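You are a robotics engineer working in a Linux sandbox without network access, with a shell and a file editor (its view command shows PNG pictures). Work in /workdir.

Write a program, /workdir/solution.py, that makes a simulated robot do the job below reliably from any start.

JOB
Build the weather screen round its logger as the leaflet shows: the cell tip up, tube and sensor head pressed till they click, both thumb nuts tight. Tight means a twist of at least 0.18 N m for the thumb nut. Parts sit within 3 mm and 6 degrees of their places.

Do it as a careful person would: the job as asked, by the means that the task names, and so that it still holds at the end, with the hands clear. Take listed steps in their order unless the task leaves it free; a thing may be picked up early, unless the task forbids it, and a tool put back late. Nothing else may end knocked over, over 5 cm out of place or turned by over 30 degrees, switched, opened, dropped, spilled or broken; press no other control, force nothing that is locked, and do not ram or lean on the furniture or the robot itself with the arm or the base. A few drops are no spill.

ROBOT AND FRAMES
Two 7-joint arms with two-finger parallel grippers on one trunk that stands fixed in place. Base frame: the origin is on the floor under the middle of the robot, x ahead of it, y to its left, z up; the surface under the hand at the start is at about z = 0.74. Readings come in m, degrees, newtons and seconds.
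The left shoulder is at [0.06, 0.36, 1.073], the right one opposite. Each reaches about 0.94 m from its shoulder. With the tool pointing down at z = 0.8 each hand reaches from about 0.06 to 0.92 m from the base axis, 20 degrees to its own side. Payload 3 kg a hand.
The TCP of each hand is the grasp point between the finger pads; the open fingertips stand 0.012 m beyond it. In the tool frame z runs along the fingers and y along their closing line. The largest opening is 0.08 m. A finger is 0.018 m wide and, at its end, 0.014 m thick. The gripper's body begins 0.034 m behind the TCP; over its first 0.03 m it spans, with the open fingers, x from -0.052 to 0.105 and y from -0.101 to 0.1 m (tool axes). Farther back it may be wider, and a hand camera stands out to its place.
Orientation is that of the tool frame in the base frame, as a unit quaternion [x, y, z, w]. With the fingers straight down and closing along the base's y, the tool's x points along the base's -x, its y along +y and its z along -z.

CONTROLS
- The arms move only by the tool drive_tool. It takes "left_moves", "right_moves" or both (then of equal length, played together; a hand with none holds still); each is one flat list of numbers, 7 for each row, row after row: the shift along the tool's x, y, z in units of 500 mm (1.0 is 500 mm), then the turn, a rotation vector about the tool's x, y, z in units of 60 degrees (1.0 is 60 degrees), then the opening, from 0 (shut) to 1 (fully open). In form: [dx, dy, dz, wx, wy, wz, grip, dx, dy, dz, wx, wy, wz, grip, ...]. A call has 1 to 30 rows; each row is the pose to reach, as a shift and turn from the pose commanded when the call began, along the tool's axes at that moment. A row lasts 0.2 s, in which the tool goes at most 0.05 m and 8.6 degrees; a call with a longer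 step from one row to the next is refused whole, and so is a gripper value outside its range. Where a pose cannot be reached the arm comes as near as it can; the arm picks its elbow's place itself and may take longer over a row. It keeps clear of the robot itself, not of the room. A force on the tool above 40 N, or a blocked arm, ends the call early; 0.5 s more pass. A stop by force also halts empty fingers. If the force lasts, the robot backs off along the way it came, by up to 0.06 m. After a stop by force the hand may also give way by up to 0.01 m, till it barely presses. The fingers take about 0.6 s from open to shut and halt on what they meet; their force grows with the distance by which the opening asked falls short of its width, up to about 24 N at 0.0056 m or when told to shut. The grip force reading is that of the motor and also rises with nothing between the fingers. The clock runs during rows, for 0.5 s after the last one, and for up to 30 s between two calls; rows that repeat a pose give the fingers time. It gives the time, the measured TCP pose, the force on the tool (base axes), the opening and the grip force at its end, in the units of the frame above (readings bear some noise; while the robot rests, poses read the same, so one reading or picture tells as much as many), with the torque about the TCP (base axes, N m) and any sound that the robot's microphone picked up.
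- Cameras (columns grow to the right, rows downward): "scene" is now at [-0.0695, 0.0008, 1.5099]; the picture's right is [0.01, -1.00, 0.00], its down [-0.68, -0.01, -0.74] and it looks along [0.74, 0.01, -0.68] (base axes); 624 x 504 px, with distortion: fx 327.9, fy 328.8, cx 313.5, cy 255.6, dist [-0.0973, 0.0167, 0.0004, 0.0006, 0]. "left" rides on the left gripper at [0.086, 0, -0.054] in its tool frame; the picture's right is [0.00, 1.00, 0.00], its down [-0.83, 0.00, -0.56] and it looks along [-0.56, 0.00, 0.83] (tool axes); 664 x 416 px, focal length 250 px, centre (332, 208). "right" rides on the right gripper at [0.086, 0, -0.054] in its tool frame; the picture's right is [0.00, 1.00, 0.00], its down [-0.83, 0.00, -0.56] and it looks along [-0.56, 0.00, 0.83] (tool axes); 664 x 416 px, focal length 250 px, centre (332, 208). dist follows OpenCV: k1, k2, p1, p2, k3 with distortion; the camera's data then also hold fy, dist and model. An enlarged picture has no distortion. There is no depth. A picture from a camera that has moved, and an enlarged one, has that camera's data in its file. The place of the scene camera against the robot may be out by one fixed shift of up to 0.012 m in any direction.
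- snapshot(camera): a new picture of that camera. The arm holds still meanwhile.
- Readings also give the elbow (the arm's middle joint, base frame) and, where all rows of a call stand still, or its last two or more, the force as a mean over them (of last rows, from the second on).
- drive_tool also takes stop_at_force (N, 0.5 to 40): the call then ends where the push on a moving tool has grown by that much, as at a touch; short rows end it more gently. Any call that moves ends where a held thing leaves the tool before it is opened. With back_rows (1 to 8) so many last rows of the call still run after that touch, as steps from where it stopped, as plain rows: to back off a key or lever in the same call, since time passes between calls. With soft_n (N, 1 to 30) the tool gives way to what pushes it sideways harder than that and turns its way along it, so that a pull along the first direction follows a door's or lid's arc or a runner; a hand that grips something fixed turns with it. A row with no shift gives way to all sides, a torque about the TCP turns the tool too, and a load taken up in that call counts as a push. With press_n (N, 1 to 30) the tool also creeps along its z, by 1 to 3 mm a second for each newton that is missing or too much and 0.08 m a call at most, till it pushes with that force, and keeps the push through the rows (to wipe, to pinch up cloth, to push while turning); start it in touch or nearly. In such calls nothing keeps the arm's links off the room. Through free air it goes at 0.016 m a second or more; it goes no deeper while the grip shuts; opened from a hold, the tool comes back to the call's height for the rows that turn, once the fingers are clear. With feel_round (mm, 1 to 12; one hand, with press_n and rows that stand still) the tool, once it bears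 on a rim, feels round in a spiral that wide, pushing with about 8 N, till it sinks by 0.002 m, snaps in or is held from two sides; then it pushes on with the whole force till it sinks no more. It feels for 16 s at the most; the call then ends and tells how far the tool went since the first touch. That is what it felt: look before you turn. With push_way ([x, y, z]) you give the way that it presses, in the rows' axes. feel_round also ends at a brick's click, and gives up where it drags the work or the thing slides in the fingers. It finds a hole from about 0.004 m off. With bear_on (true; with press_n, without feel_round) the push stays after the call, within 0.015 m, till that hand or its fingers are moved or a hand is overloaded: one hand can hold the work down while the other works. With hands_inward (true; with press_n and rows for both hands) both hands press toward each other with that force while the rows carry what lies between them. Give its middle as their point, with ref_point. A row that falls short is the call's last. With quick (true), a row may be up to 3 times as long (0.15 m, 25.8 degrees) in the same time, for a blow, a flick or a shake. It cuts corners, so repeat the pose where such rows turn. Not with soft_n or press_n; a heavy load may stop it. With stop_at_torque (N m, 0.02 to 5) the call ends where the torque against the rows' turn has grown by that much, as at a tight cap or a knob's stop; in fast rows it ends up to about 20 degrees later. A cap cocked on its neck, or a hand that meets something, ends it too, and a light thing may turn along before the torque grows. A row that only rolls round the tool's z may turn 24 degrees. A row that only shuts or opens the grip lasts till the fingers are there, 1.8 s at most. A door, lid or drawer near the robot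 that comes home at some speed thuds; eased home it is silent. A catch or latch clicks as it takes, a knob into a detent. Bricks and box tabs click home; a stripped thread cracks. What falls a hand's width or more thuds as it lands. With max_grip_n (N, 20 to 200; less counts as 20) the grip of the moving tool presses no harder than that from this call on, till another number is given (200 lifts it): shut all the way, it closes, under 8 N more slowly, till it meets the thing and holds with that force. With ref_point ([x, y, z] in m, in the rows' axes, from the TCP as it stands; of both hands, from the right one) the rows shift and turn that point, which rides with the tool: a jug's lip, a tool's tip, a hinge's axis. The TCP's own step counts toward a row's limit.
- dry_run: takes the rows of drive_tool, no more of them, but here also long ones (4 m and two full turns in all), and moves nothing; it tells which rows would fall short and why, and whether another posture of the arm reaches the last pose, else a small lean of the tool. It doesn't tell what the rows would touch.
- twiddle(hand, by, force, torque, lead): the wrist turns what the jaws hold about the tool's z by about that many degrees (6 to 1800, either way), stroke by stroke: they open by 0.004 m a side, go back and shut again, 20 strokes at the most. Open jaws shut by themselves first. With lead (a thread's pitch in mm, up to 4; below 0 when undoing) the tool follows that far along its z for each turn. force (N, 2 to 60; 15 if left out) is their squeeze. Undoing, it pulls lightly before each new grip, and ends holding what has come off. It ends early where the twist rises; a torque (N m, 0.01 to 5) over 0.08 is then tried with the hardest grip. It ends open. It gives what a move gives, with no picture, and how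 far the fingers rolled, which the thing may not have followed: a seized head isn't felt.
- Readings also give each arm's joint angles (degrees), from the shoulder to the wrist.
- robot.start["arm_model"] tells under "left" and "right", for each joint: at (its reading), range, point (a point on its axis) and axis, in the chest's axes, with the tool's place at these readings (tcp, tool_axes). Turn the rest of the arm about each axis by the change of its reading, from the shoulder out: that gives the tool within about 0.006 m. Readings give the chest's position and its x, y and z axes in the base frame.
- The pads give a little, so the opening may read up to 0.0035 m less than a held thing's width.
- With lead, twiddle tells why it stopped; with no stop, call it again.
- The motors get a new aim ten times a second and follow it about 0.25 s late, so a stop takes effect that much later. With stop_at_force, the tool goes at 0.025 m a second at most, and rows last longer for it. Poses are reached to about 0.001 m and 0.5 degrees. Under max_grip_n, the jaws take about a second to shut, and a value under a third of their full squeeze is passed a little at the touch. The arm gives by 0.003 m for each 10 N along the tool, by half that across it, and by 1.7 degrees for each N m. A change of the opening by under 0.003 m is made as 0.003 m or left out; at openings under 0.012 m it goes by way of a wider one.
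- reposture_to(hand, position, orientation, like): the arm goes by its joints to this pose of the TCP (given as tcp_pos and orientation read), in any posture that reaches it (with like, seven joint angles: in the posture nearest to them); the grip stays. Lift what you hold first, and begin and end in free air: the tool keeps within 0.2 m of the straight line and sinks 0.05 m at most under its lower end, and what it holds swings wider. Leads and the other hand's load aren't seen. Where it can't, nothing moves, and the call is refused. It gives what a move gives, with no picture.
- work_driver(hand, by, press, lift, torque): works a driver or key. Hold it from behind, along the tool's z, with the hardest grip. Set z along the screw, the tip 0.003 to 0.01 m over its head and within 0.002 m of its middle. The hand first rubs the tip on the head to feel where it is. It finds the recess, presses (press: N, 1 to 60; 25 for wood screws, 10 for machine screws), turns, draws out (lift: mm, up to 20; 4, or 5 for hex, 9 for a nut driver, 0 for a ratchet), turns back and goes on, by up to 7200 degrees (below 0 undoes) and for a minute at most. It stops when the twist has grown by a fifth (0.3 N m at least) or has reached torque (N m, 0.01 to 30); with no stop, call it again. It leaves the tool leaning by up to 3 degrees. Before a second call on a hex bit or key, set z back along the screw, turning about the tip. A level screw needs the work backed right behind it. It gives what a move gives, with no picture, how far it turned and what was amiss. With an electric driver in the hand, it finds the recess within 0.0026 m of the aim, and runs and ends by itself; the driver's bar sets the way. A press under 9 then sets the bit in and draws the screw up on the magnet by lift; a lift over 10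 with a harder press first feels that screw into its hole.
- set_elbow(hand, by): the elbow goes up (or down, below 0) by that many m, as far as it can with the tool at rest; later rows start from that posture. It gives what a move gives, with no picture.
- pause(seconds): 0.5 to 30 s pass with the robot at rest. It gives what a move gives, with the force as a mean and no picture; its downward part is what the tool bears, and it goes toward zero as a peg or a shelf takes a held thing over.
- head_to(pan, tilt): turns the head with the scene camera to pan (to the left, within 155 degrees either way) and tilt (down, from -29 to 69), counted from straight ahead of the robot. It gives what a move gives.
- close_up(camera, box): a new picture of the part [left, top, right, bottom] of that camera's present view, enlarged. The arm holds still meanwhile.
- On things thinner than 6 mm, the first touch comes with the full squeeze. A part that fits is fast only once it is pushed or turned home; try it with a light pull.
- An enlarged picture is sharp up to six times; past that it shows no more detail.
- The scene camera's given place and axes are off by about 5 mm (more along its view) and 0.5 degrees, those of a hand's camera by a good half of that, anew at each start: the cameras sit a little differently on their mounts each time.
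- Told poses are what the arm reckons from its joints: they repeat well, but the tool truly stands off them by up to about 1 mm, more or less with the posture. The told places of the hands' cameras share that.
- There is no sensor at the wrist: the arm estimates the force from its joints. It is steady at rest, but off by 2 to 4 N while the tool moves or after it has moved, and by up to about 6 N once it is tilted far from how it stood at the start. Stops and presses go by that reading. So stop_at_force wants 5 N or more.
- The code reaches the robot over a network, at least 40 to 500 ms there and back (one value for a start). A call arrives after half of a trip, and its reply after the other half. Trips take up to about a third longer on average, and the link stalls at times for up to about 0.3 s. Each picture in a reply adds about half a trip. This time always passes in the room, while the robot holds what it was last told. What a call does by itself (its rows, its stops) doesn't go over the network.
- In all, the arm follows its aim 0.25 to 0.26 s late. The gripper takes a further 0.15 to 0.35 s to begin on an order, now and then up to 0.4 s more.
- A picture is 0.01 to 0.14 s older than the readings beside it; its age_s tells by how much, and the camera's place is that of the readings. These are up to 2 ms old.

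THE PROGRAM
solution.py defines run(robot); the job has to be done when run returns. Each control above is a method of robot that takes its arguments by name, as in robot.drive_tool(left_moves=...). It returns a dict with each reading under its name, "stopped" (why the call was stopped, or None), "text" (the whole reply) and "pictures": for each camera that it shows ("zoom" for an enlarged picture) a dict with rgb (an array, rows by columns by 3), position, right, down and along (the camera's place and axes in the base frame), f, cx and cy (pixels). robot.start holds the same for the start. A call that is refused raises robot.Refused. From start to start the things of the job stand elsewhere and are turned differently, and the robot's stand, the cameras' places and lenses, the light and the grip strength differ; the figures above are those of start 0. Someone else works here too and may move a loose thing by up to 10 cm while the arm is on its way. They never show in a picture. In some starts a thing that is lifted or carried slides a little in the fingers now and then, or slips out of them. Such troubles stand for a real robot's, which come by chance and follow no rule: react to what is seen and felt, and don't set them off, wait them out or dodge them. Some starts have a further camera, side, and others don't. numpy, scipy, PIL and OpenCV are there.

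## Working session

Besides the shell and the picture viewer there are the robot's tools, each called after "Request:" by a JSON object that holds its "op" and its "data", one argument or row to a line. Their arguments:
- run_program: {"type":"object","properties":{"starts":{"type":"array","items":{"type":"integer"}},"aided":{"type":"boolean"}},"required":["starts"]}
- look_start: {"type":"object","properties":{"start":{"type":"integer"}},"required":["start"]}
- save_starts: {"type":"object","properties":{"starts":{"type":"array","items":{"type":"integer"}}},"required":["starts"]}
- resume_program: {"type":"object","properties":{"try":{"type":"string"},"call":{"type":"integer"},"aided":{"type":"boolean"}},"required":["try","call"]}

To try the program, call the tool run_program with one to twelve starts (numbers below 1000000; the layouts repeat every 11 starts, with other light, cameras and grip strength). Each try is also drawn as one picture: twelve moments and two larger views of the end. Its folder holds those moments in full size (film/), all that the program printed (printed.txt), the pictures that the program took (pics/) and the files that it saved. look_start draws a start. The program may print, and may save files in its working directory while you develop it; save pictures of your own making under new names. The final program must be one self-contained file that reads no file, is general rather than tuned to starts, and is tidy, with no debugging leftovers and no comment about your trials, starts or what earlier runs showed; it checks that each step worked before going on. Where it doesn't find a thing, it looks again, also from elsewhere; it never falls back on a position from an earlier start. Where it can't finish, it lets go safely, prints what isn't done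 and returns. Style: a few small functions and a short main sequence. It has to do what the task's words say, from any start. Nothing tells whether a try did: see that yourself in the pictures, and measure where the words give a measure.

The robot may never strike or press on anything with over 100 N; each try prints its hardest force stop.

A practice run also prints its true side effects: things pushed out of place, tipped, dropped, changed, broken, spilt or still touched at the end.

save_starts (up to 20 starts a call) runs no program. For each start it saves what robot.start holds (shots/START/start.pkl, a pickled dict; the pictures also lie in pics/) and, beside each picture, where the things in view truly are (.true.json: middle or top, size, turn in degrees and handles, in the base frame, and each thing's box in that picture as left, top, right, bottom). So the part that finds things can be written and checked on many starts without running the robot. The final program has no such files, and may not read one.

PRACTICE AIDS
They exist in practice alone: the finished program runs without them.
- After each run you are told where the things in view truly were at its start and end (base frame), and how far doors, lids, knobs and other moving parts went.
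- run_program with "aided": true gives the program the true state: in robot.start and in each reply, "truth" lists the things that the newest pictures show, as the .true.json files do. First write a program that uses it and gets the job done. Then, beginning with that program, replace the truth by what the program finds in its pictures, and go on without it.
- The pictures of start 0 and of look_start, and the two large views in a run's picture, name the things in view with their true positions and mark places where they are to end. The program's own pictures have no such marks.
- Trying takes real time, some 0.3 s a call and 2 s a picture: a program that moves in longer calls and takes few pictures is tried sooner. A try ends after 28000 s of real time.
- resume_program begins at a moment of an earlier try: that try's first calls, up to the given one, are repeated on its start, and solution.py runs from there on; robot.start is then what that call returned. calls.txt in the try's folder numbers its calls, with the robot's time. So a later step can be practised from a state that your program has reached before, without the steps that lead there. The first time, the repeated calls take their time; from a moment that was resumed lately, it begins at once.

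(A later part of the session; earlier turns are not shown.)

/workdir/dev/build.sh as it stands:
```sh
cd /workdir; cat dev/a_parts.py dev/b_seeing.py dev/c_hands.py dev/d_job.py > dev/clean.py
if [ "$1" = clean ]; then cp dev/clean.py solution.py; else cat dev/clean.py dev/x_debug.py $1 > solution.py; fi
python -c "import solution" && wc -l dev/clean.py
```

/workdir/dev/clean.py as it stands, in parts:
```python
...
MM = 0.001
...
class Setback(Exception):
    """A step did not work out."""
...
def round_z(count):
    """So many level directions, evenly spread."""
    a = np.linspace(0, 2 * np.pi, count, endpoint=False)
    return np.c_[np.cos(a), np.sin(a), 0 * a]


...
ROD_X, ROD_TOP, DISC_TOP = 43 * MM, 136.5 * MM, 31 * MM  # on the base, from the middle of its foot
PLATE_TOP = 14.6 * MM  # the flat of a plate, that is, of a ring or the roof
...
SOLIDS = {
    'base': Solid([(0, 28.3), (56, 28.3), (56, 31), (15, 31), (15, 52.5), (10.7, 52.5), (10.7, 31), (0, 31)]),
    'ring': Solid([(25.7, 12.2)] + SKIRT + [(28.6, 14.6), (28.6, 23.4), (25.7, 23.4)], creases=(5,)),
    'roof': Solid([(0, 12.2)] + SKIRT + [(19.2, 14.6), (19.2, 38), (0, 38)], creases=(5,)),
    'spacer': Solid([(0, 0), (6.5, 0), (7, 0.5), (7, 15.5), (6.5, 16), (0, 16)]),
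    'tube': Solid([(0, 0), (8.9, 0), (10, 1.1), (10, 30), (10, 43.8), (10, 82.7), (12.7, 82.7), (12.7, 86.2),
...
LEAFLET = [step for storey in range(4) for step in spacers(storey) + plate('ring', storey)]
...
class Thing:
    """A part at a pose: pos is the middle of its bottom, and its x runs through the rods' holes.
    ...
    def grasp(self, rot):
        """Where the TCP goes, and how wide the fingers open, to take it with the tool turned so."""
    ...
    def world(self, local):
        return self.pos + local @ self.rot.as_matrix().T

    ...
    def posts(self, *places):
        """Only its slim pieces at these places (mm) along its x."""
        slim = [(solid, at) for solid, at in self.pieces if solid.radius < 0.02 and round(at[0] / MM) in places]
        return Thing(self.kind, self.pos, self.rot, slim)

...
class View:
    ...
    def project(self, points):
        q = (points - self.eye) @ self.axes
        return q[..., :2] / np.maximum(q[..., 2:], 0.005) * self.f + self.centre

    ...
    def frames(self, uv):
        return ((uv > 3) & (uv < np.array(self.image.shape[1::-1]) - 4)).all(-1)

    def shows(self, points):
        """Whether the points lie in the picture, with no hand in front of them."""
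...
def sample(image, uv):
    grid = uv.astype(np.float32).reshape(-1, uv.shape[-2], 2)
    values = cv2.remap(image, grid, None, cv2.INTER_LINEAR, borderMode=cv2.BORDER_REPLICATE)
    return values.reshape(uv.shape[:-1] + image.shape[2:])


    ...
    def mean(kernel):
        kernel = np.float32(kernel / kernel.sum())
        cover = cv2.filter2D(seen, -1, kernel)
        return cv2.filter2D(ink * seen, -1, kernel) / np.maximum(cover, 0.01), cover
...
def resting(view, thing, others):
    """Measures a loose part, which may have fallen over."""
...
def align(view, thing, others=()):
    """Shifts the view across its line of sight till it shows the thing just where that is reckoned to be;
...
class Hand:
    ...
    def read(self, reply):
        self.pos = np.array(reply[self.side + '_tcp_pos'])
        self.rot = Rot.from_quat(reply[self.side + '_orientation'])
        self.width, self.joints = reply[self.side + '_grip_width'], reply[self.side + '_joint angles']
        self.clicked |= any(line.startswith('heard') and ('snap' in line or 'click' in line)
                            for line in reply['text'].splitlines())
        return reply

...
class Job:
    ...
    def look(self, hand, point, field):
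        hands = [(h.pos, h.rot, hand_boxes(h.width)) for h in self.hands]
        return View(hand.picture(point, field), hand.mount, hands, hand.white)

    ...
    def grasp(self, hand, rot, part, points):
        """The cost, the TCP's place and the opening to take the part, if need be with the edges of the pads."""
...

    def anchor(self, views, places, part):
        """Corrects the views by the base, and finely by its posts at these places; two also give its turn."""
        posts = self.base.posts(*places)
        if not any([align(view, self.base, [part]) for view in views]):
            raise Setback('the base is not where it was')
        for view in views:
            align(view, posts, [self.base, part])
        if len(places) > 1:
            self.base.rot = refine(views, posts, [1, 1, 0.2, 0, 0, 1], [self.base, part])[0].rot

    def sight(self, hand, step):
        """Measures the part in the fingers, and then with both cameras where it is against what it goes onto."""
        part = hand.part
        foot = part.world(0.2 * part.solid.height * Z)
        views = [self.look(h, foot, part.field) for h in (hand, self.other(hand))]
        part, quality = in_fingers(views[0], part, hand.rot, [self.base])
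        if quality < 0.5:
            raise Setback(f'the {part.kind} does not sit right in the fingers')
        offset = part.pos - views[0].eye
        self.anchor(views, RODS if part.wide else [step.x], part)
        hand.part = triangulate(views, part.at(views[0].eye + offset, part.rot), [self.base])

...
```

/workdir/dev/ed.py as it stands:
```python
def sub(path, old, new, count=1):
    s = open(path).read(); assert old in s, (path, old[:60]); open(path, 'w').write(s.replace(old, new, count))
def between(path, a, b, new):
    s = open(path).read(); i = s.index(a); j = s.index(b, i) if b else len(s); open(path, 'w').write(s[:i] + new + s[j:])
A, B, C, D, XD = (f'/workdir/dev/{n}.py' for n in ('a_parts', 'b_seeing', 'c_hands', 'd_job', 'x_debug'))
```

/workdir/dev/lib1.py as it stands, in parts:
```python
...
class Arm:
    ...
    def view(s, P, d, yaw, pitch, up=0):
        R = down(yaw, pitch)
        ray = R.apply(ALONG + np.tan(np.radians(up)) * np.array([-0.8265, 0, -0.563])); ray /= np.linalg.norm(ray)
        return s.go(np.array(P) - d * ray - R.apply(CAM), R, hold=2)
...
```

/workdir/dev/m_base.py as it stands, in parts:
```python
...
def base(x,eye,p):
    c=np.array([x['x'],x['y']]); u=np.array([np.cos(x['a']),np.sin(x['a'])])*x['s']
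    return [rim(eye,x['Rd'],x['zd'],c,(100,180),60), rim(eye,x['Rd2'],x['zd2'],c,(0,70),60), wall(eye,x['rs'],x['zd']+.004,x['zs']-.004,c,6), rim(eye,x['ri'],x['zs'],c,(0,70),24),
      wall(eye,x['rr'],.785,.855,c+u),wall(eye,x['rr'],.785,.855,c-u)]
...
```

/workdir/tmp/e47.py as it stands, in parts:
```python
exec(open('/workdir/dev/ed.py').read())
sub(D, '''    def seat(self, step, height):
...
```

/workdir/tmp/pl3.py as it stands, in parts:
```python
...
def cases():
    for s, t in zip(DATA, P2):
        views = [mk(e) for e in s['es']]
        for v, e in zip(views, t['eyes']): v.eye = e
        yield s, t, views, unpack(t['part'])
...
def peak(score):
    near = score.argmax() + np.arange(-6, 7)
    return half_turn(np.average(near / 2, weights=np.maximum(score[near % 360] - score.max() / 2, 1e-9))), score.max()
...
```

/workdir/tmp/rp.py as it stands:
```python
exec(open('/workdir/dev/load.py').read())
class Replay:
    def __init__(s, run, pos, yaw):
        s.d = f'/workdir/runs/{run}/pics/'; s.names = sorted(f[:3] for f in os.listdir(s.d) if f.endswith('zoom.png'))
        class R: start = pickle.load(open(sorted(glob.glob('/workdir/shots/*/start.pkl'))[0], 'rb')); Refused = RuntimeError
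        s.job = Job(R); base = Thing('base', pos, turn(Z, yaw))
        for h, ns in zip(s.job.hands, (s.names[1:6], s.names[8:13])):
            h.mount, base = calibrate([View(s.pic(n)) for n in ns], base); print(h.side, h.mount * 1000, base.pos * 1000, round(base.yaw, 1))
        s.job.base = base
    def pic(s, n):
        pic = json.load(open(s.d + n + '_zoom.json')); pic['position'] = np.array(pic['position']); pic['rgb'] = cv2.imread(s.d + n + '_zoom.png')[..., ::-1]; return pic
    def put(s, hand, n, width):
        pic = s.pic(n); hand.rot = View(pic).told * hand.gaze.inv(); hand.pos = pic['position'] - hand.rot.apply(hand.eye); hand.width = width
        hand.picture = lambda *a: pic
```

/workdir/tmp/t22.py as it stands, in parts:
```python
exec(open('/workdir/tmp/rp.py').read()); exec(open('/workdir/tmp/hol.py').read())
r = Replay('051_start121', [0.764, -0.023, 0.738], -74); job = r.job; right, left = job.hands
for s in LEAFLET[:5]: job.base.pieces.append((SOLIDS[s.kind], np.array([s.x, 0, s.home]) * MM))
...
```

View /workdir/tmp/a.png

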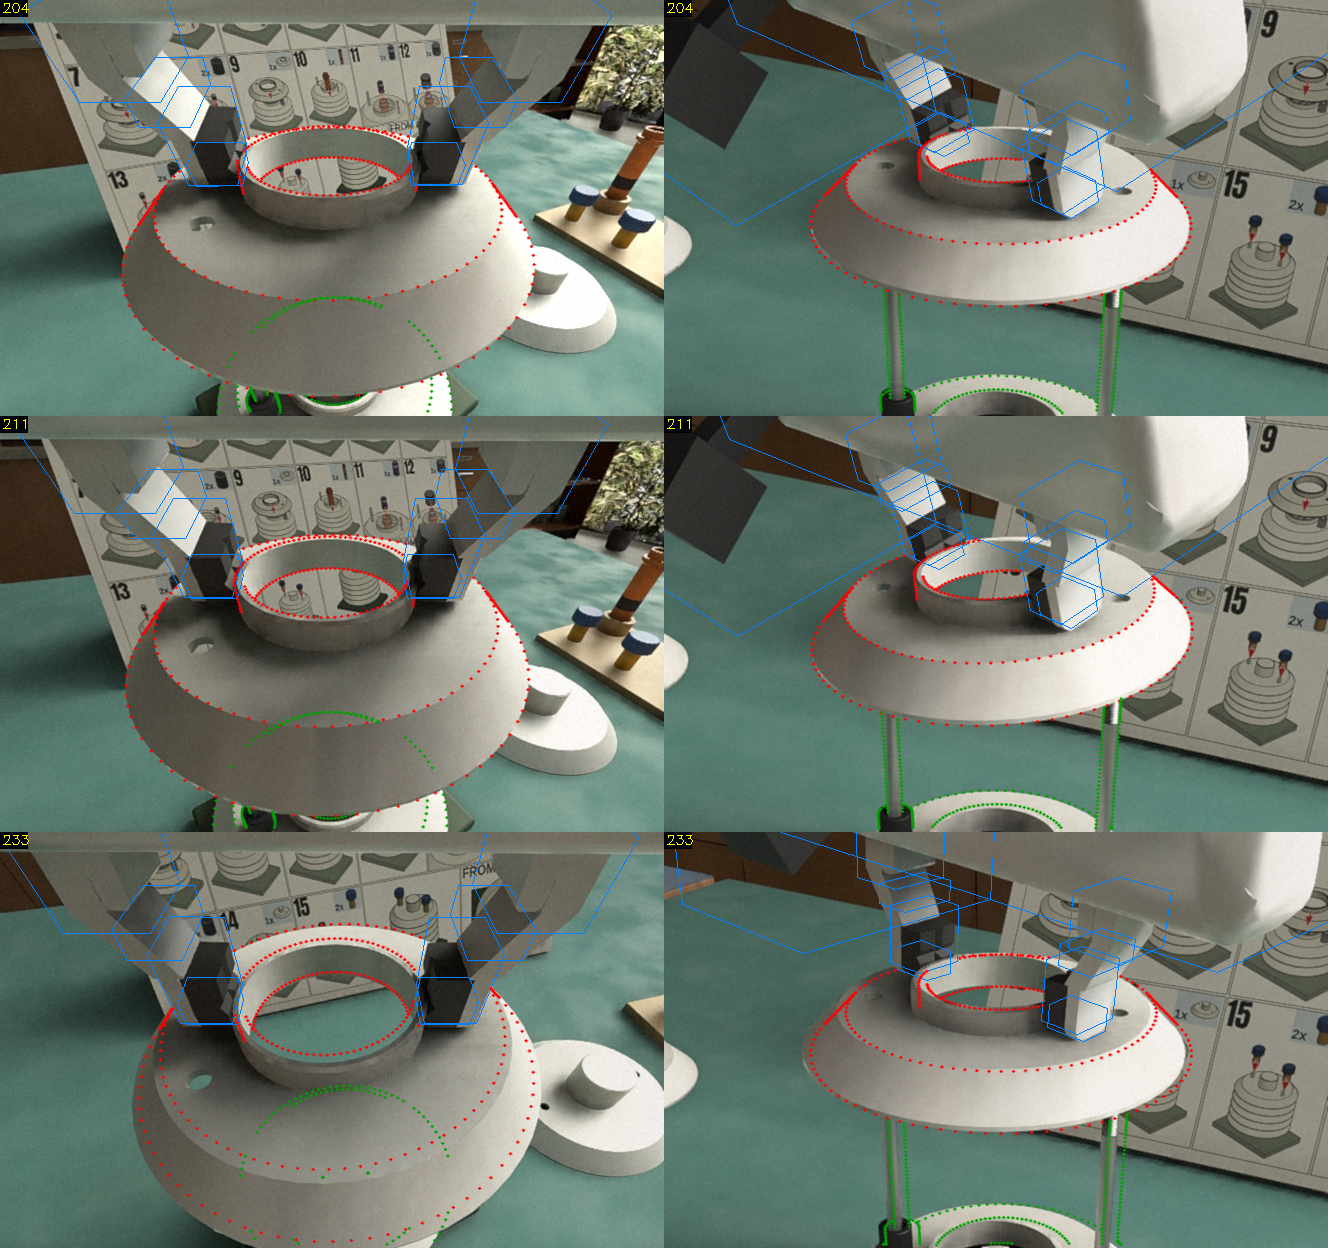

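```bash
cd /workdir; cat > tmp/pl4.py <<'EOF'
__name__ = 'x'; exec(open('/workdir/tmp/rp.py').read()); exec(open('/workdir/tmp/pl3.py').read())
import copy
def sc(view, thing, radii=(2.4, 4.4), shade=0, shows=1, k=1.5, lifts=(0,), gain=0.2):
    rims = round_z(16) * np.array(radii)[:, None, None] * MM; out = []
    for dz in lifts:
        points = thing.world(round_z(720)[:, None, None] * ROD_X + (PLATE_TOP + dz * MM) * Z + rims)
        rings = sample(view.log, view.project(points))
        if shade: rings = (rings[:, :, :8] + rings[:, :, 8:]) / 2
        inner, outer = rings.transpose(1, 0, 2, 3)
        plain = np.median(outer, 1, keepdims=True)
        spot, clutter = (np.tanh(np.linalg.norm(c - plain, axis=-1) / gain).mean(1) for c in (inner, outer))
        ok = view.shows(points).all((1, 2)) if shows == 1 else view.shows(points).any((1, 2)) if shows == 2 else view.frames(view.project(points)).all((1, 2))
        out.append(np.exp(-(dz / 3) ** 2) * (np.maximum(spot - k * clutter, 0) * ok).reshape(2, -1).sum(0))
    return np.max(out, 0)
C = [(views, part, s) for s, t, views, part in cases()]
r = Replay('051_start121', [0.764, -0.023, 0.738], -74); job = r.job; right, left = job.hands
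for s in LEAFLET[:5]: job.base.pieces.append((SOLIDS[s.kind], np.array([s.x, 0, s.home]) * MM))
r.put(left, '195', 0.076); part, q = resting(job.look(left, 0, 0), Thing('ring', [0.648, 0.175, 0.74]), [])
left.pos = part.grasp(left.rot)[0]; left.part = part; H = []
def with_holes(views, thing): H.append((views, thing)); return thing
for a in 204, 211, 214, 227, 233, 240, 251:
    r.put(left, str(a), 0.0554); r.put(right, str(a + 1), 0.08); job.sight(left, LEAFLET[5])
np.set_printoptions(precision=2)
for kw in {}, dict(shows=2), dict(shows=0), dict(shade=1, shows=2), dict(shade=1, shows=2, k=2), dict(shade=1, shows=2, radii=(2, 4.6)), dict(shade=1, shows=2, lifts=(-1, -.5, 0, .5, 1)), dict(shade=1, shows=2, radii=(2, 5)), dict(shows=2, radii=(2, 5)):
    rows = []
    for views, part, s in C:
        a, b = (sc(v, part, **kw) for v in views); rows.append([*peak(a), *peak(b), *peak(a + b), (a + b)[24:-24].max()])
    R = np.array(rows); ok = (R[:, 1] > 0.15) & (R[:, 3] > 0.15) & (abs(R[:, 0]) < 9) & (abs(R[:, 2]) < 9)
    print(kw, 'both', ok.sum(), 'diff', (R[ok, 0] - R[ok, 2]).std().round(2), 'score pct', np.percentile(R[:, 5], [0, 2, 5, 50]), 'false', np.percentile(R[:, 6], [50, 95, 100]), 'wild', (abs(R[:, 4]) > 7).sum())
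    print('     121:', [np.round(peak(sum(sc(v, t, **kw) for v in vs)), 2).tolist() for vs, t in H])
EOF
time python tmp/pl4.py
```

```text
right [-0.3  1.4  0.6 -0.7 -2.  -1.1] [763.9 -23.5 739.9] -74.3
left [-3.4  2.4 -4.  -5.8 -3.6  1.1] [764.1 -23.  739.5] -74.5
{} both 84 diff 1.29 score pct [0.03 0.21 0.33 0.71] false [0.01 0.07 0.19] wild 0
     121: [[59.64, 0.05], [-9.76, 0.17], [0.0, 0.0], [0.0, 0.0], [0.0, 0.0], [0.0, 0.0], [0.0, 0.0]]
{'shows': 2} both 86 diff 1.3 score pct [0.03 0.21 0.33 0.72] false [0.02 0.07 0.19] wild 0
     121: [[-1.42, 0.72], [-1.56, 0.78], [-1.2, 0.43], [-5.93, 0.56], [-5.26, 0.15], [-5.81, 0.15], [-5.63, 0.11]]
{'shows': 0} both 86 diff 1.22 score pct [0.03 0.21 0.39 0.72] false [0.03 0.14 0.33] wild 0
     121: [[-1.42, 0.72], [-1.56, 0.78], [-1.2, 0.43], [-5.93, 0.56], [-5.26, 0.15], [-5.81, 0.15], [-5.63, 0.11]]
{'shade': 1, 'shows': 2} both 128 diff 1.65 score pct [0.38 0.68 0.84 1.44] false [0.37 0.53 0.68] wild 2
     121: [[-0.48, 2.18], [-0.94, 1.55], [-0.63, 1.54], [-4.94, 1.17], [-5.29, 1.39], [-5.37, 1.89], [-5.73, 1.62]]
{'shade': 1, 'shows': 2, 'k': 2} both 126 diff 1.63 score pct [0.22 0.43 0.65 1.22] false [0.15 0.32 0.6 ] wild 1
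     121: [[-0.63, 1.94], [-0.89, 1.21], [-0.5, 1.14], [-4.66, 0.71], [-5.27, 1.06], [-5.42, 1.63], [-5.61, 1.27]]
{'shade': 1, 'shows': 2, 'radii': (2, 4.6)} both 123 diff 2.12 score pct [0.69 0.86 0.93 1.59] false [0.48 0.72 1.  ] wild 1
     121: [[-0.63, 2.36], [-1.02, 1.72], [-0.73, 1.44], [-5.17, 1.25], [-5.31, 1.46], [-5.4, 2.02], [-5.72, 1.72]]
{'shade': 1, 'shows': 2, 'lifts': (-1, -0.5, 0, 0.5, 1)} both 131 diff 1.65 score pct [0.84 0.9  1.15 1.65] false [0.47 0.7  0.81] wild 0
     121: [[-0.54, 2.37], [-0.93, 1.69], [-0.57, 1.65], [-4.79, 1.29], [-5.2, 1.41], [-5.19, 1.94], [-5.55, 1.68]]
{'shade': 1, 'shows': 2, 'radii': (2, 5)} both 125 diff 2.02 score pct [0.79 0.95 1.14 1.77] false [0.54 0.81 1.04] wild 1
     121: [[-0.72, 2.45], [-1.12, 1.75], [-1.3, 1.58], [-5.36, 1.25], [-5.33, 1.49], [-5.39, 2.13], [-5.69, 1.85]]
{'shows': 2, 'radii': (2, 5)} both 85 diff 1.47 score pct [0.1  0.41 0.54 0.87] false [0.05 0.19 0.29] wild 0
     121: [[-1.42, 0.77], [-1.36, 0.78], [-1.37, 0.53], [-5.43, 0.44], [-5.11, 0.34], [-5.88, 0.33], [-5.38, 0.36]]
real	2m40.387s
user	2m38.336s
sys	0m2.025s
```

```bash
cd /workdir; cp dev/clean.py dev/v049/clean.py; cat > tmp/e52.py <<'EOF'
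exec(open('/workdir/dev/ed.py').read())
sub(B, 'view.shows(points).all((1, 2))', 'view.shows(points).any((1, 2))')
between(D, '    def anchor(self', '    def sight(self', '''    def anchor(self, views, places, part):
        """Corrects the views by the base, and finely by its posts at these places."""
        if not any([align(view, self.base, [part]) for view in views]):
            raise Setback('the base is not where it was')
        for view in views:
            align(view, self.base.posts(*places), [self.base, part])

''')
EOF
python tmp/e52.py; sh dev/build.sh; diff dev/v049/clean.py dev/clean.py
```

```text
1262 dev/clean.py
474c474
<         score += (np.maximum(spot - 1.5 * clutter, 0) * view.shows(points).all((1, 2))).reshape(2, -1).sum(0)
---
>         score += (np.maximum(spot - 1.5 * clutter, 0) * view.shows(points).any((1, 2))).reshape(2, -1).sum(0)
1079,1080c1079
<         """Corrects the views by the base, and finely by its posts at these places; two also give its turn."""
<         posts = self.base.posts(*places)
---
>         """Corrects the views by the base, and finely by its posts at these places."""
1084,1086c1083
<             align(view, posts, [self.base, part])
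<         if len(places) > 1:
<             self.base.rot = refine(views, posts, [1, 1, 0.2, 0, 0, 1], [self.base, part])[0].rot
---
>             align(view, self.base.posts(*places), [self.base, part])
```

Request:
{"op": "run_program", "data": {
  "starts": [121,129,130,131,132,133,134,135,136,137,138,139]
}}

```text
start 121: the program ran to its end; ended at 1166 s after 498 calls; force stops 0; side effects: none; picture: runs/052_start121/film.png
truly, at the start (base frame, m): screen base middle [0.764, -0.023, 0.808], turned -74.0 degrees; louvre ring middle [0.648, 0.175, 0.752], turned -85.0 degrees; louvre ring middle [0.671, 0.38, 0.752], turned -109.0 degrees; louvre ring middle [0.82, 0.162, 0.752], turned -72.0 degrees; louvre ring middle [0.86, 0.354, 0.752], turned -105.0 degrees; screen roof middle [0.806, -0.226, 0.759], turned -79.0 degrees; spacer middle [0.603, -0.176, 0.757], turned -87.0 degrees; spacer middle [0.606, -0.226, 0.757], turned -87.0 degrees; spacer middle [0.61, -0.276, 0.757], turned -87.0 degrees; spacer middle [0.613, -0.326, 0.757], turned -87.0 degrees; spacer middle [0.616, -0.375, 0.757], turned -87.0 degrees; spacer middle [0.653, -0.173, 0.757], turned -87.0 degrees; spacer middle [0.656, -0.223, 0.757], turned -87.0 degrees; spacer middle [0.659, -0.273, 0.757], turned -87.0 degrees; spacer middle [0.662, -0.323, 0.757], turned -87.0 degrees; spacer middle [0.665, -0.372, 0.757], turned -87.0 degrees
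truly, at the end (base frame, m): screen base middle [0.764, -0.022, 0.808], turned -74.0 degrees; louvre ring middle [0.763, -0.022, 0.805], turned -73.0 degrees; louvre ring middle [0.764, -0.023, 0.842], turned -74.0 degrees; louvre ring middle [0.764, -0.023, 0.787], turned -74.0 degrees; louvre ring middle [0.764, -0.023, 0.824], turned -74.0 degrees; screen roof middle [0.763, -0.022, 0.868], turned -74.0 degrees; spacer middle [0.775, -0.063, 0.779], turned -72.0 degrees; spacer middle [0.775, -0.064, 0.797], turned -73.0 degrees; spacer middle [0.776, -0.064, 0.816], turned -72.0 degrees; spacer middle [0.776, -0.064, 0.834], turned -73.0 degrees; spacer middle [0.752, 0.019, 0.779], turned -72.0 degrees; spacer middle [0.752, 0.019, 0.797], turned -72.0 degrees; spacer middle [0.752, 0.019, 0.816], turned -72.0 degrees; spacer middle [0.752, 0.019, 0.834], turned -72.0 degrees; spacer middle [0.752, 0.019, 0.853], turned -72.0 degrees; logger cell middle [0.764, -0.022, 0.863], turned -78.0 degrees
The weather screen is built.
cpu 43 []

start 129: the program ran to its end; ended at 1113 s after 516 calls; force stops 0; side effects: none; picture: runs/052_start129/film.png
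truly, at the start (base frame, m): screen base middle [0.743, -0.029, 0.808], turned -89.0 degrees; louvre ring middle [0.645, 0.143, 0.752], turned -78.0 degrees; louvre ring middle [0.689, 0.346, 0.752], turned -91.0 degrees; louvre ring middle [0.84, 0.16, 0.752], turned -90.0 degrees; louvre ring middle [0.912, 0.319, 0.752], turned -80.0 degrees; screen roof middle [0.818, -0.226, 0.759], turned -60.0 degrees; spacer middle [0.627, -0.169, 0.757], turned -91.0 degrees; spacer middle [0.626, -0.219, 0.757], turned -91.0 degrees; spacer middle [0.626, -0.269, 0.757], turned -91.0 degrees; spacer middle [0.625, -0.319, 0.757], turned -91.0 degrees; spacer middle [0.625, -0.369, 0.757], turned -91.0 degrees; spacer middle [0.677, -0.17, 0.757], turned -91.0 degrees; spacer middle [0.676, -0.22, 0.757], turned -91.0 degrees; spacer middle [0.676, -0.27, 0.757], turned -91.0 degrees; spacer middle [0.675, -0.32, 0.757], turned -91.0 degrees; spacer middle [0.675, -0.37, 0.757], turned -91.0 degrees
truly, at the end (base frame, m): screen base middle [0.742, -0.029, 0.808], turned -89.0 degrees; louvre ring middle [0.742, -0.029, 0.787], turned -88.0 degrees; louvre ring middle [0.743, -0.029, 0.824], turned -89.0 degrees; louvre ring middle [0.742, -0.028, 0.805], turned -88.0 degrees; louvre ring middle [0.743, -0.029, 0.842], turned -89.0 degrees; screen roof middle [0.742, -0.028, 0.868], turned -90.0 degrees; spacer middle [0.744, -0.072, 0.779], turned -90.0 degrees; spacer middle [0.744, -0.071, 0.797], turned -88.0 degrees; spacer middle [0.743, -0.072, 0.816], turned -89.0 degrees; spacer middle [0.741, 0.014, 0.779], turned -89.0 degrees; spacer middle [0.742, 0.014, 0.797], turned -89.0 degrees; spacer middle [0.742, 0.014, 0.816], turned -89.0 degrees; logger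 cell middle [0.742, -0.029, 0.863], turned -102.0 degrees; thumb nut middle [0.741, 0.014, 0.882], turned -149.0 degrees; thumb nut middle [0.743, -0.072, 0.882], turned -148.0 degrees; spacer board middle [0.651, -0.268, 0.747], turned -91.0 degrees
The weather screen is built.
cpu 45 []

start 130: the program ran to its end; ended at 1203 s after 481 calls; force stops 0; side effects: none; picture: runs/052_start130/film.png
truly, at the start (base frame, m): screen base middle [0.754, -0.026, 0.808], turned -102.0 degrees; louvre ring middle [0.671, 0.172, 0.752], turned -92.0 degrees; louvre ring middle [0.656, 0.35, 0.752], turned -105.0 degrees; louvre ring middle [0.839, 0.171, 0.752], turned -69.0 degrees; louvre ring middle [0.85, 0.378, 0.752], turned -101.0 degrees; screen roof middle [0.913, -0.172, 0.759], turned -89.0 degrees; spacer middle [0.646, -0.201, 0.757], turned -100.0 degrees; spacer middle [0.638, -0.25, 0.757], turned -100.0 degrees; spacer middle [0.629, -0.299, 0.757], turned -100.0 degrees; spacer middle [0.621, -0.349, 0.757], turned -100.0 degrees; spacer middle [0.613, -0.398, 0.757], turned -100.0 degrees; spacer middle [0.695, -0.209, 0.757], turned -100.0 degrees; spacer middle [0.687, -0.258, 0.757], turned -100.0 degrees; spacer middle [0.679, -0.308, 0.757], turned -100.0 degrees; spacer middle [0.67, -0.357, 0.757], turned -100.0 degrees; spacer middle [0.662, -0.406, 0.757], turned -100.0 degrees
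truly, at the end (base frame, m): screen base middle [0.753, -0.026, 0.808], turned -102.0 degrees; louvre ring middle [0.753, -0.026, 0.787], turned -103.0 degrees; louvre ring middle [0.753, -0.026, 0.824], turned -102.0 degrees; louvre ring middle [0.754, -0.026, 0.805], turned -102.0 degrees; louvre ring middle [0.754, -0.026, 0.842], turned -103.0 degrees; screen roof middle [0.754, -0.025, 0.868], turned -102.0 degrees; spacer middle [0.744, -0.067, 0.779], turned -81.0 degrees; spacer middle [0.744, -0.067, 0.797], turned -103.0 degrees; spacer middle [0.763, 0.016, 0.779], turned -104.0 degrees; spacer middle [0.763, 0.016, 0.797], turned -111.0 degrees; spacer middle [0.763, 0.016, 0.816], turned -110.0 degrees; logger tube middle [0.753, -0.026, 0.818], turned -90.0 degrees; thumb nut middle [0.763, 0.016, 0.882], turned -130.0 degrees; thumb nut middle [0.744, -0.068, 0.882], turned -126.0 degrees; spacer board middle [0.655, -0.302, 0.747], turned -99.0 degrees; logger board middle [0.832, -0.425, 0.753], turned -77.0 degrees
The weather screen is built.
cpu 39 []

start 131: the program ran to its end; ended at 1076 s after 485 calls; force stops 0; side effects: none; picture: runs/052_start131/film.png
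truly, at the start (base frame, m): screen base middle [0.742, -0.019, 0.808], turned -92.0 degrees; louvre ring middle [0.647, 0.152, 0.752], turned -85.0 degrees; louvre ring middle [0.668, 0.37, 0.752], turned -120.0 degrees; louvre ring middle [0.828, 0.157, 0.752], turned -74.0 degrees; louvre ring middle [0.855, 0.377, 0.752], turned -91.0 degrees; screen roof middle [0.881, -0.247, 0.759], turned -100.0 degrees; spacer middle [0.658, -0.185, 0.757], turned -98.0 degrees; spacer middle [0.651, -0.235, 0.757], turned -98.0 degrees; spacer middle [0.644, -0.284, 0.757], turned -98.0 degrees; spacer middle [0.637, -0.334, 0.757], turned -98.0 degrees; spacer middle [0.63, -0.383, 0.757], turned -98.0 degrees; spacer middle [0.707, -0.192, 0.757], turned -98.0 degrees; spacer middle [0.7, -0.242, 0.757], turned -98.0 degrees; spacer middle [0.693, -0.291, 0.757], turned -98.0 degrees; spacer middle [0.686, -0.341, 0.757], turned -98.0 degrees; spacer middle [0.679, -0.39, 0.757], turned -98.0 degrees
truly, at the end (base frame, m): screen base middle [0.742, -0.018, 0.808], turned -93.0 degrees; louvre ring middle [0.743, -0.019, 0.787], turned -93.0 degrees; louvre ring middle [0.742, -0.019, 0.824], turned -92.0 degrees; louvre ring middle [0.742, -0.019, 0.805], turned -92.0 degrees; louvre ring middle [0.742, -0.019, 0.842], turned -92.0 degrees; screen roof middle [0.743, -0.018, 0.868], turned -93.0 degrees; spacer middle [0.741, -0.061, 0.779], turned -100.0 degrees; spacer middle [0.741, -0.061, 0.797], turned -92.0 degrees; spacer middle [0.74, -0.061, 0.816], turned -101.0 degrees; spacer middle [0.74, -0.062, 0.834], turned -100.0 degrees; spacer middle [0.74, -0.061, 0.853], turned -98.0 degrees; spacer middle [0.744, 0.025, 0.779], turned -100.0 degrees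; spacer middle [0.744, 0.025, 0.797], turned -99.0 degrees; spacer middle [0.745, 0.025, 0.816], turned -100.0 degrees; spacer middle [0.744, 0.024, 0.834], turned -104.0 degrees; spacer middle [0.744, 0.025, 0.853], turned -100.0 degrees
The weather screen is built.
cpu 40 []

start 132: the program ran to its end; ended at 1205 s after 498 calls; force stops 0; side effects: none; picture: runs/052_start132/film.png
truly, at the start (base frame, m): screen base middle [0.764, -0.023, 0.808], turned -74.0 degrees; louvre ring middle [0.648, 0.175, 0.752], turned -85.0 degrees; louvre ring middle [0.671, 0.38, 0.752], turned -109.0 degrees; louvre ring middle [0.82, 0.162, 0.752], turned -72.0 degrees; louvre ring middle [0.86, 0.353, 0.752], turned -105.0 degrees; screen roof middle [0.806, -0.226, 0.759], turned -79.0 degrees; spacer middle [0.603, -0.176, 0.757], turned -87.0 degrees; spacer middle [0.606, -0.226, 0.757], turned -87.0 degrees; spacer middle [0.609, -0.276, 0.757], turned -87.0 degrees; spacer middle [0.612, -0.326, 0.757], turned -87.0 degrees; spacer middle [0.615, -0.376, 0.757], turned -87.0 degrees; spacer middle [0.653, -0.173, 0.757], turned -87.0 degrees; spacer middle [0.656, -0.223, 0.757], turned -87.0 degrees; spacer middle [0.659, -0.273, 0.757], turned -87.0 degrees; spacer middle [0.662, -0.323, 0.757], turned -87.0 degrees; spacer middle [0.665, -0.373, 0.757], turned -87.0 degrees
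truly, at the end (base frame, m): screen base middle [0.763, -0.023, 0.808], turned -74.0 degrees; louvre ring middle [0.764, -0.023, 0.805], turned -74.0 degrees; louvre ring middle [0.763, -0.023, 0.842], turned -74.0 degrees; louvre ring middle [0.764, -0.024, 0.787], turned -74.0 degrees; louvre ring middle [0.763, -0.024, 0.824], turned -74.0 degrees; screen roof middle [0.763, -0.022, 0.868], turned -74.0 degrees; spacer middle [0.775, -0.064, 0.779], turned -71.0 degrees; spacer middle [0.775, -0.064, 0.797], turned -72.0 degrees; spacer middle [0.751, 0.019, 0.779], turned -72.0 degrees; spacer middle [0.751, 0.018, 0.797], turned -71.0 degrees; spacer middle [0.751, 0.018, 0.816], turned -58.0 degrees; logger cell middle [0.763, -0.023, 0.863], turned -78.0 degrees; logger tube middle [0.763, -0.023, 0.818], turned -70.0 degrees; thumb nut middle [0.752, 0.018, 0.882], turned -132.0 degrees; thumb nut middle [0.775, -0.064, 0.882], turned -109.0 degrees; spacer board middle [0.634, -0.275, 0.747], turned -87.0 degrees
The weather screen is built.
cpu 42 []

start 133: the program ran to its end; ended at 1097 s after 500 calls; force stops 0; side effects: none; picture: runs/052_start133/film.png
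truly, at the start (base frame, m): screen base middle [0.779, -0.007, 0.808], turned -94.0 degrees; louvre ring middle [0.675, 0.17, 0.752], turned -82.0 degrees; louvre ring middle [0.659, 0.363, 0.752], turned -94.0 degrees; louvre ring middle [0.866, 0.173, 0.752], turned -73.0 degrees; louvre ring middle [0.826, 0.351, 0.752], turned -78.0 degrees; screen roof middle [0.807, -0.199, 0.759], turned -79.0 degrees; spacer middle [0.633, -0.134, 0.757], turned -94.0 degrees; spacer middle [0.63, -0.184, 0.757], turned -94.0 degrees; spacer middle [0.626, -0.234, 0.757], turned -94.0 degrees; spacer middle [0.622, -0.284, 0.757], turned -94.0 degrees; spacer middle [0.618, -0.334, 0.757], turned -94.0 degrees; spacer middle [0.683, -0.138, 0.757], turned -94.0 degrees; spacer middle [0.679, -0.188, 0.757], turned -94.0 degrees; spacer middle [0.676, -0.238, 0.757], turned -94.0 degrees; spacer middle [0.672, -0.288, 0.757], turned -94.0 degrees; spacer middle [0.668, -0.337, 0.757], turned -94.0 degrees
truly, at the end (base frame, m): screen base middle [0.778, -0.007, 0.808], turned -94.0 degrees; louvre ring middle [0.778, -0.007, 0.805], turned -94.0 degrees; louvre ring middle [0.778, -0.007, 0.842], turned -94.0 degrees; louvre ring middle [0.778, -0.007, 0.787], turned -94.0 degrees; louvre ring middle [0.779, -0.006, 0.824], turned -94.0 degrees; screen roof middle [0.779, -0.006, 0.868], turned -94.0 degrees; spacer middle [0.775, -0.049, 0.779], turned -96.0 degrees; spacer middle [0.775, -0.05, 0.797], turned -97.0 degrees; spacer middle [0.775, -0.049, 0.816], turned -96.0 degrees; spacer middle [0.781, 0.036, 0.779], turned -106.0 degrees; spacer middle [0.781, 0.037, 0.797], turned -97.0 degrees; spacer middle [0.782, 0.036, 0.816], turned -97.0 degrees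; spacer middle [0.781, 0.036, 0.834], turned -100.0 degrees; logger cell middle [0.779, -0.007, 0.863], turned -116.0 degrees; thumb nut middle [0.781, 0.036, 0.882], turned -174.0 degrees; thumb nut middle [0.775, -0.05, 0.882], turned -158.0 degrees
The weather screen is built.
cpu 40 []

start 134: the program ran to its end; ended at 1326 s after 539 calls; force stops 0; side effects: none; picture: runs/052_start134/film.png
truly, at the start (base frame, m): screen base middle [0.745, -0.023, 0.808], turned -98.0 degrees; louvre ring middle [0.665, 0.161, 0.752], turned -89.0 degrees; louvre ring middle [0.676, 0.346, 0.752], turned -96.0 degrees; louvre ring middle [0.896, 0.171, 0.752], turned -69.0 degrees; louvre ring middle [0.854, 0.384, 0.752], turned -100.0 degrees; screen roof middle [0.85, -0.205, 0.759], turned -106.0 degrees; spacer middle [0.603, -0.189, 0.757], turned -89.0 degrees; spacer middle [0.604, -0.239, 0.757], turned -89.0 degrees; spacer middle [0.605, -0.289, 0.757], turned -89.0 degrees; spacer middle [0.606, -0.339, 0.757], turned -89.0 degrees; spacer middle [0.607, -0.389, 0.757], turned -89.0 degrees; spacer middle [0.653, -0.188, 0.757], turned -89.0 degrees; spacer middle [0.654, -0.238, 0.757], turned -89.0 degrees; spacer middle [0.655, -0.288, 0.757], turned -89.0 degrees; spacer middle [0.656, -0.338, 0.757], turned -89.0 degrees; spacer middle [0.657, -0.388, 0.757], turned -89.0 degrees
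truly, at the end (base frame, m): screen base middle [0.745, -0.023, 0.808], turned -98.0 degrees; louvre ring middle [0.745, -0.022, 0.787], turned -98.0 degrees; louvre ring middle [0.745, -0.023, 0.824], turned -98.0 degrees; louvre ring middle [0.745, -0.023, 0.805], turned -97.0 degrees; louvre ring middle [0.745, -0.023, 0.842], turned -98.0 degrees; screen roof middle [0.746, -0.022, 0.868], turned -98.0 degrees; spacer middle [0.738, -0.066, 0.779], turned -97.0 degrees; spacer middle [0.739, -0.066, 0.797], turned -98.0 degrees; spacer middle [0.751, 0.02, 0.779], turned -96.0 degrees; spacer middle [0.751, 0.019, 0.797], turned -96.0 degrees; spacer middle [0.751, 0.02, 0.816], turned -89.0 degrees; logger cell middle [0.745, -0.023, 0.863], turned -90.0 degrees; logger tube middle [0.745, -0.023, 0.818], turned -91.0 degrees; thumb nut middle [0.751, 0.02, 0.882], turned -141.0 degrees; thumb nut middle [0.739, -0.065, 0.882], turned -129.0 degrees; spacer board middle [0.63, -0.289, 0.747], turned -89.0 degrees
The weather screen is built.
cpu 102 ['SETBACK the base is not where it was call 94']

start 135: the program ran to its end; ended at 1135 s after 504 calls; force stops 0; side effects: none; picture: runs/052_start135/film.png
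truly, at the start (base frame, m): screen base middle [0.77, -0.018, 0.808], turned -96.0 degrees; louvre ring middle [0.649, 0.16, 0.752], turned -82.0 degrees; louvre ring middle [0.669, 0.331, 0.752], turned -102.0 degrees; louvre ring middle [0.839, 0.166, 0.752], turned -78.0 degrees; louvre ring middle [0.856, 0.366, 0.752], turned -94.0 degrees; screen roof middle [0.848, -0.204, 0.759], turned -90.0 degrees; spacer middle [0.643, -0.163, 0.757], turned -100.0 degrees; spacer middle [0.634, -0.213, 0.757], turned -100.0 degrees; spacer middle [0.625, -0.262, 0.757], turned -100.0 degrees; spacer middle [0.616, -0.311, 0.757], turned -100.0 degrees; spacer middle [0.607, -0.36, 0.757], turned -100.0 degrees; spacer middle [0.693, -0.172, 0.757], turned -100.0 degrees; spacer middle [0.683, -0.222, 0.757], turned -100.0 degrees; spacer middle [0.674, -0.271, 0.757], turned -100.0 degrees; spacer middle [0.665, -0.32, 0.757], turned -100.0 degrees; spacer middle [0.656, -0.369, 0.757], turned -100.0 degrees
truly, at the end (base frame, m): screen base middle [0.769, -0.018, 0.808], turned -96.0 degrees; louvre ring middle [0.77, -0.017, 0.805], turned -96.0 degrees; louvre ring middle [0.77, -0.018, 0.824], turned -96.0 degrees; louvre ring middle [0.77, -0.018, 0.787], turned -96.0 degrees; louvre ring middle [0.77, -0.018, 0.842], turned -96.0 degrees; screen roof middle [0.77, -0.017, 0.868], turned -97.0 degrees; spacer middle [0.765, -0.061, 0.779], turned -107.0 degrees; spacer middle [0.765, -0.06, 0.797], turned -104.0 degrees; spacer middle [0.765, -0.06, 0.816], turned -104.0 degrees; spacer middle [0.774, 0.025, 0.779], turned -90.0 degrees; spacer middle [0.774, 0.025, 0.797], turned -105.0 degrees; spacer middle [0.774, 0.025, 0.816], turned -104.0 degrees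; spacer middle [0.774, 0.025, 0.834], turned -106.0 degrees; logger cell middle [0.77, -0.018, 0.863], turned -122.0 degrees; logger tube middle [0.769, -0.018, 0.818], turned -123.0 degrees; sensor head middle [0.769, -0.018, 0.869], turned -123.0 degrees
The weather screen is built.
cpu 50 []

start 136: the program ran to its end; ended at 1068 s after 490 calls; force stops 0; side effects: none; picture: runs/052_start136/film.png
truly, at the start (base frame, m): screen base middle [0.744, -0.013, 0.808], turned -79.0 degrees; louvre ring middle [0.648, 0.179, 0.752], turned -88.0 degrees; louvre ring middle [0.669, 0.364, 0.752], turned -122.0 degrees; louvre ring middle [0.835, 0.158, 0.752], turned -89.0 degrees; louvre ring middle [0.878, 0.33, 0.752], turned -103.0 degrees; screen roof middle [0.846, -0.205, 0.759], turned -105.0 degrees; spacer middle [0.625, -0.188, 0.757], turned -85.0 degrees; spacer middle [0.629, -0.238, 0.757], turned -85.0 degrees; spacer middle [0.634, -0.288, 0.757], turned -85.0 degrees; spacer middle [0.638, -0.338, 0.757], turned -85.0 degrees; spacer middle [0.643, -0.387, 0.757], turned -85.0 degrees; spacer middle [0.675, -0.184, 0.757], turned -85.0 degrees; spacer middle [0.679, -0.234, 0.757], turned -85.0 degrees; spacer middle [0.684, -0.283, 0.757], turned -85.0 degrees; spacer middle [0.688, -0.333, 0.757], turned -85.0 degrees; spacer middle [0.693, -0.383, 0.757], turned -85.0 degrees
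truly, at the end (base frame, m): screen base middle [0.744, -0.012, 0.808], turned -79.0 degrees; louvre ring middle [0.744, -0.012, 0.805], turned -79.0 degrees; louvre ring middle [0.744, -0.013, 0.842], turned -79.0 degrees; louvre ring middle [0.744, -0.012, 0.787], turned -79.0 degrees; louvre ring middle [0.744, -0.013, 0.824], turned -78.0 degrees; screen roof middle [0.744, -0.011, 0.868], turned -78.0 degrees; spacer middle [0.752, -0.054, 0.779], turned -76.0 degrees; spacer middle [0.752, -0.054, 0.797], turned -83.0 degrees; spacer middle [0.752, -0.054, 0.816], turned -80.0 degrees; spacer middle [0.752, -0.054, 0.834], turned -77.0 degrees; spacer middle [0.752, -0.054, 0.853], turned -78.0 degrees; spacer middle [0.736, 0.03, 0.779], turned -75.0 degrees; spacer middle [0.736, 0.03, 0.797], turned -82.0 degrees; spacer middle [0.735, 0.03, 0.816], turned -75.0 degrees; spacer middle [0.735, 0.03, 0.834], turned -76.0 degrees; spacer middle [0.736, 0.03, 0.853], turned -76.0 degrees
The weather screen is built.
cpu 40 []

start 137: the program ran to its end; ended at 1067 s after 488 calls; force stops 0; side effects: none; picture: runs/052_start137/film.png
truly, at the start (base frame, m): screen base middle [0.746, -0.009, 0.808], turned -89.0 degrees; louvre ring middle [0.658, 0.167, 0.752], turned -76.0 degrees; louvre ring middle [0.673, 0.339, 0.752], turned -93.0 degrees; louvre ring middle [0.84, 0.164, 0.752], turned -75.0 degrees; louvre ring middle [0.869, 0.375, 0.752], turned -79.0 degrees; screen roof middle [0.791, -0.255, 0.759], turned -90.0 degrees; spacer middle [0.617, -0.209, 0.757], turned -91.0 degrees; spacer middle [0.616, -0.259, 0.757], turned -91.0 degrees; spacer middle [0.615, -0.309, 0.757], turned -91.0 degrees; spacer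 middle [0.614, -0.359, 0.757], turned -91.0 degrees; spacer middle [0.613, -0.409, 0.757], turned -91.0 degrees; spacer middle [0.667, -0.21, 0.757], turned -91.0 degrees; spacer middle [0.666, -0.26, 0.757], turned -91.0 degrees; spacer middle [0.665, -0.31, 0.757], turned -91.0 degrees; spacer middle [0.664, -0.36, 0.757], turned -91.0 degrees; spacer middle [0.663, -0.41, 0.757], turned -91.0 degrees
truly, at the end (base frame, m): screen base middle [0.745, -0.009, 0.808], turned -90.0 degrees; louvre ring middle [0.746, -0.009, 0.787], turned -90.0 degrees; louvre ring middle [0.746, -0.008, 0.824], turned -90.0 degrees; louvre ring middle [0.746, -0.008, 0.805], turned -89.0 degrees; louvre ring middle [0.746, -0.009, 0.842], turned -90.0 degrees; screen roof middle [0.746, -0.008, 0.868], turned -90.0 degrees; spacer middle [0.746, -0.051, 0.779], turned -91.0 degrees; spacer middle [0.746, -0.051, 0.797], turned -91.0 degrees; spacer middle [0.746, -0.052, 0.816], turned -91.0 degrees; spacer middle [0.746, -0.052, 0.834], turned -90.0 degrees; spacer middle [0.746, -0.051, 0.853], turned -91.0 degrees; spacer middle [0.745, 0.035, 0.779], turned -92.0 degrees; spacer middle [0.746, 0.034, 0.797], turned -91.0 degrees; spacer middle [0.746, 0.034, 0.816], turned -90.0 degrees; spacer middle [0.745, 0.034, 0.834], turned -90.0 degrees; spacer middle [0.746, 0.034, 0.853], turned -91.0 degrees
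The weather screen is built.
cpu 39 []

start 138: the program ran to its end; ended at 1219 s after 509 calls; force stops 0; side effects: none; picture: runs/052_start138/film.png
truly, at the start (base frame, m): screen base middle [0.788, -0.02, 0.808], turned -79.0 degrees; louvre ring middle [0.667, 0.161, 0.752], turned -81.0 degrees; louvre ring middle [0.666, 0.337, 0.752], turned -98.0 degrees; louvre ring middle [0.845, 0.17, 0.752], turned -70.0 degrees; louvre ring middle [0.826, 0.366, 0.752], turned -83.0 degrees; screen roof middle [0.808, -0.203, 0.759], turned -77.0 degrees; spacer middle [0.607, -0.129, 0.757], turned -88.0 degrees; spacer middle [0.609, -0.179, 0.757], turned -88.0 degrees; spacer middle [0.611, -0.229, 0.757], turned -88.0 degrees; spacer middle [0.613, -0.279, 0.757], turned -88.0 degrees; spacer middle [0.615, -0.329, 0.757], turned -88.0 degrees; spacer middle [0.657, -0.127, 0.757], turned -88.0 degrees; spacer middle [0.659, -0.177, 0.757], turned -88.0 degrees; spacer middle [0.661, -0.227, 0.757], turned -88.0 degrees; spacer middle [0.663, -0.277, 0.757], turned -88.0 degrees; spacer middle [0.665, -0.327, 0.757], turned -88.0 degrees
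truly, at the end (base frame, m): screen base middle [0.788, -0.019, 0.808], turned -79.0 degrees; louvre ring middle [0.788, -0.019, 0.805], turned -79.0 degrees; louvre ring middle [0.788, -0.019, 0.842], turned -79.0 degrees; louvre ring middle [0.789, -0.019, 0.787], turned -79.0 degrees; louvre ring middle [0.788, -0.02, 0.824], turned -79.0 degrees; screen roof middle [0.789, -0.018, 0.868], turned -80.0 degrees; spacer middle [0.78, 0.023, 0.797], turned -57.0 degrees; spacer middle [0.796, -0.061, 0.797], turned -79.0 degrees; spacer middle [0.796, -0.061, 0.816], turned -78.0 degrees; spacer middle [0.796, -0.061, 0.834], turned -78.0 degrees; spacer middle [0.78, 0.023, 0.779], turned -77.0 degrees; spacer middle [0.796, -0.061, 0.779], turned -77.0 degrees; spacer middle [0.78, 0.023, 0.816], turned -78.0 degrees; spacer middle [0.78, 0.023, 0.834], turned -78.0 degrees; spacer middle [0.78, 0.024, 0.853], turned -80.0 degrees; logger cell middle [0.788, -0.019, 0.863], turned -53.0 degrees
The weather screen is built.
cpu 44 []

start 139: the program ran to its end; ended at 1092 s after 502 calls; force stops 0; side effects: none; picture: runs/052_start139/film.png
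truly, at the start (base frame, m): screen base middle [0.746, -0.009, 0.808], turned -84.0 degrees; louvre ring middle [0.675, 0.17, 0.752], turned -82.0 degrees; louvre ring middle [0.688, 0.368, 0.752], turned -90.0 degrees; louvre ring middle [0.845, 0.17, 0.752], turned -70.0 degrees; louvre ring middle [0.851, 0.389, 0.752], turned -76.0 degrees; screen roof middle [0.859, -0.219, 0.759], turned -81.0 degrees; spacer middle [0.656, -0.149, 0.757], turned -97.0 degrees; spacer middle [0.651, -0.199, 0.757], turned -97.0 degrees; spacer middle [0.645, -0.249, 0.757], turned -97.0 degrees; spacer middle [0.639, -0.298, 0.757], turned -97.0 degrees; spacer middle [0.634, -0.348, 0.757], turned -97.0 degrees; spacer middle [0.706, -0.155, 0.757], turned -97.0 degrees; spacer middle [0.7, -0.205, 0.757], turned -97.0 degrees; spacer middle [0.695, -0.254, 0.757], turned -97.0 degrees; spacer middle [0.689, -0.304, 0.757], turned -97.0 degrees; spacer middle [0.683, -0.354, 0.757], turned -97.0 degrees
truly, at the end (base frame, m): screen base middle [0.744, -0.008, 0.808], turned -84.0 degrees; louvre ring middle [0.744, -0.008, 0.787], turned -84.0 degrees; louvre ring middle [0.744, -0.008, 0.824], turned -85.0 degrees; louvre ring middle [0.745, -0.009, 0.805], turned -84.0 degrees; louvre ring middle [0.744, -0.008, 0.842], turned -85.0 degrees; screen roof middle [0.745, -0.007, 0.868], turned -85.0 degrees; spacer middle [0.749, -0.051, 0.779], turned -88.0 degrees; spacer middle [0.749, -0.05, 0.797], turned -90.0 degrees; spacer middle [0.748, -0.051, 0.816], turned -86.0 degrees; spacer middle [0.749, -0.05, 0.834], turned -89.0 degrees; spacer middle [0.748, -0.05, 0.853], turned -88.0 degrees; spacer middle [0.741, 0.035, 0.779], turned -115.0 degrees; spacer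 middle [0.741, 0.035, 0.797], turned -88.0 degrees; spacer middle [0.741, 0.035, 0.816], turned -88.0 degrees; spacer middle [0.74, 0.035, 0.834], turned -89.0 degrees; spacer middle [0.741, 0.035, 0.853], turned -91.0 degrees
The weather screen is built.
cpu 47 []
```

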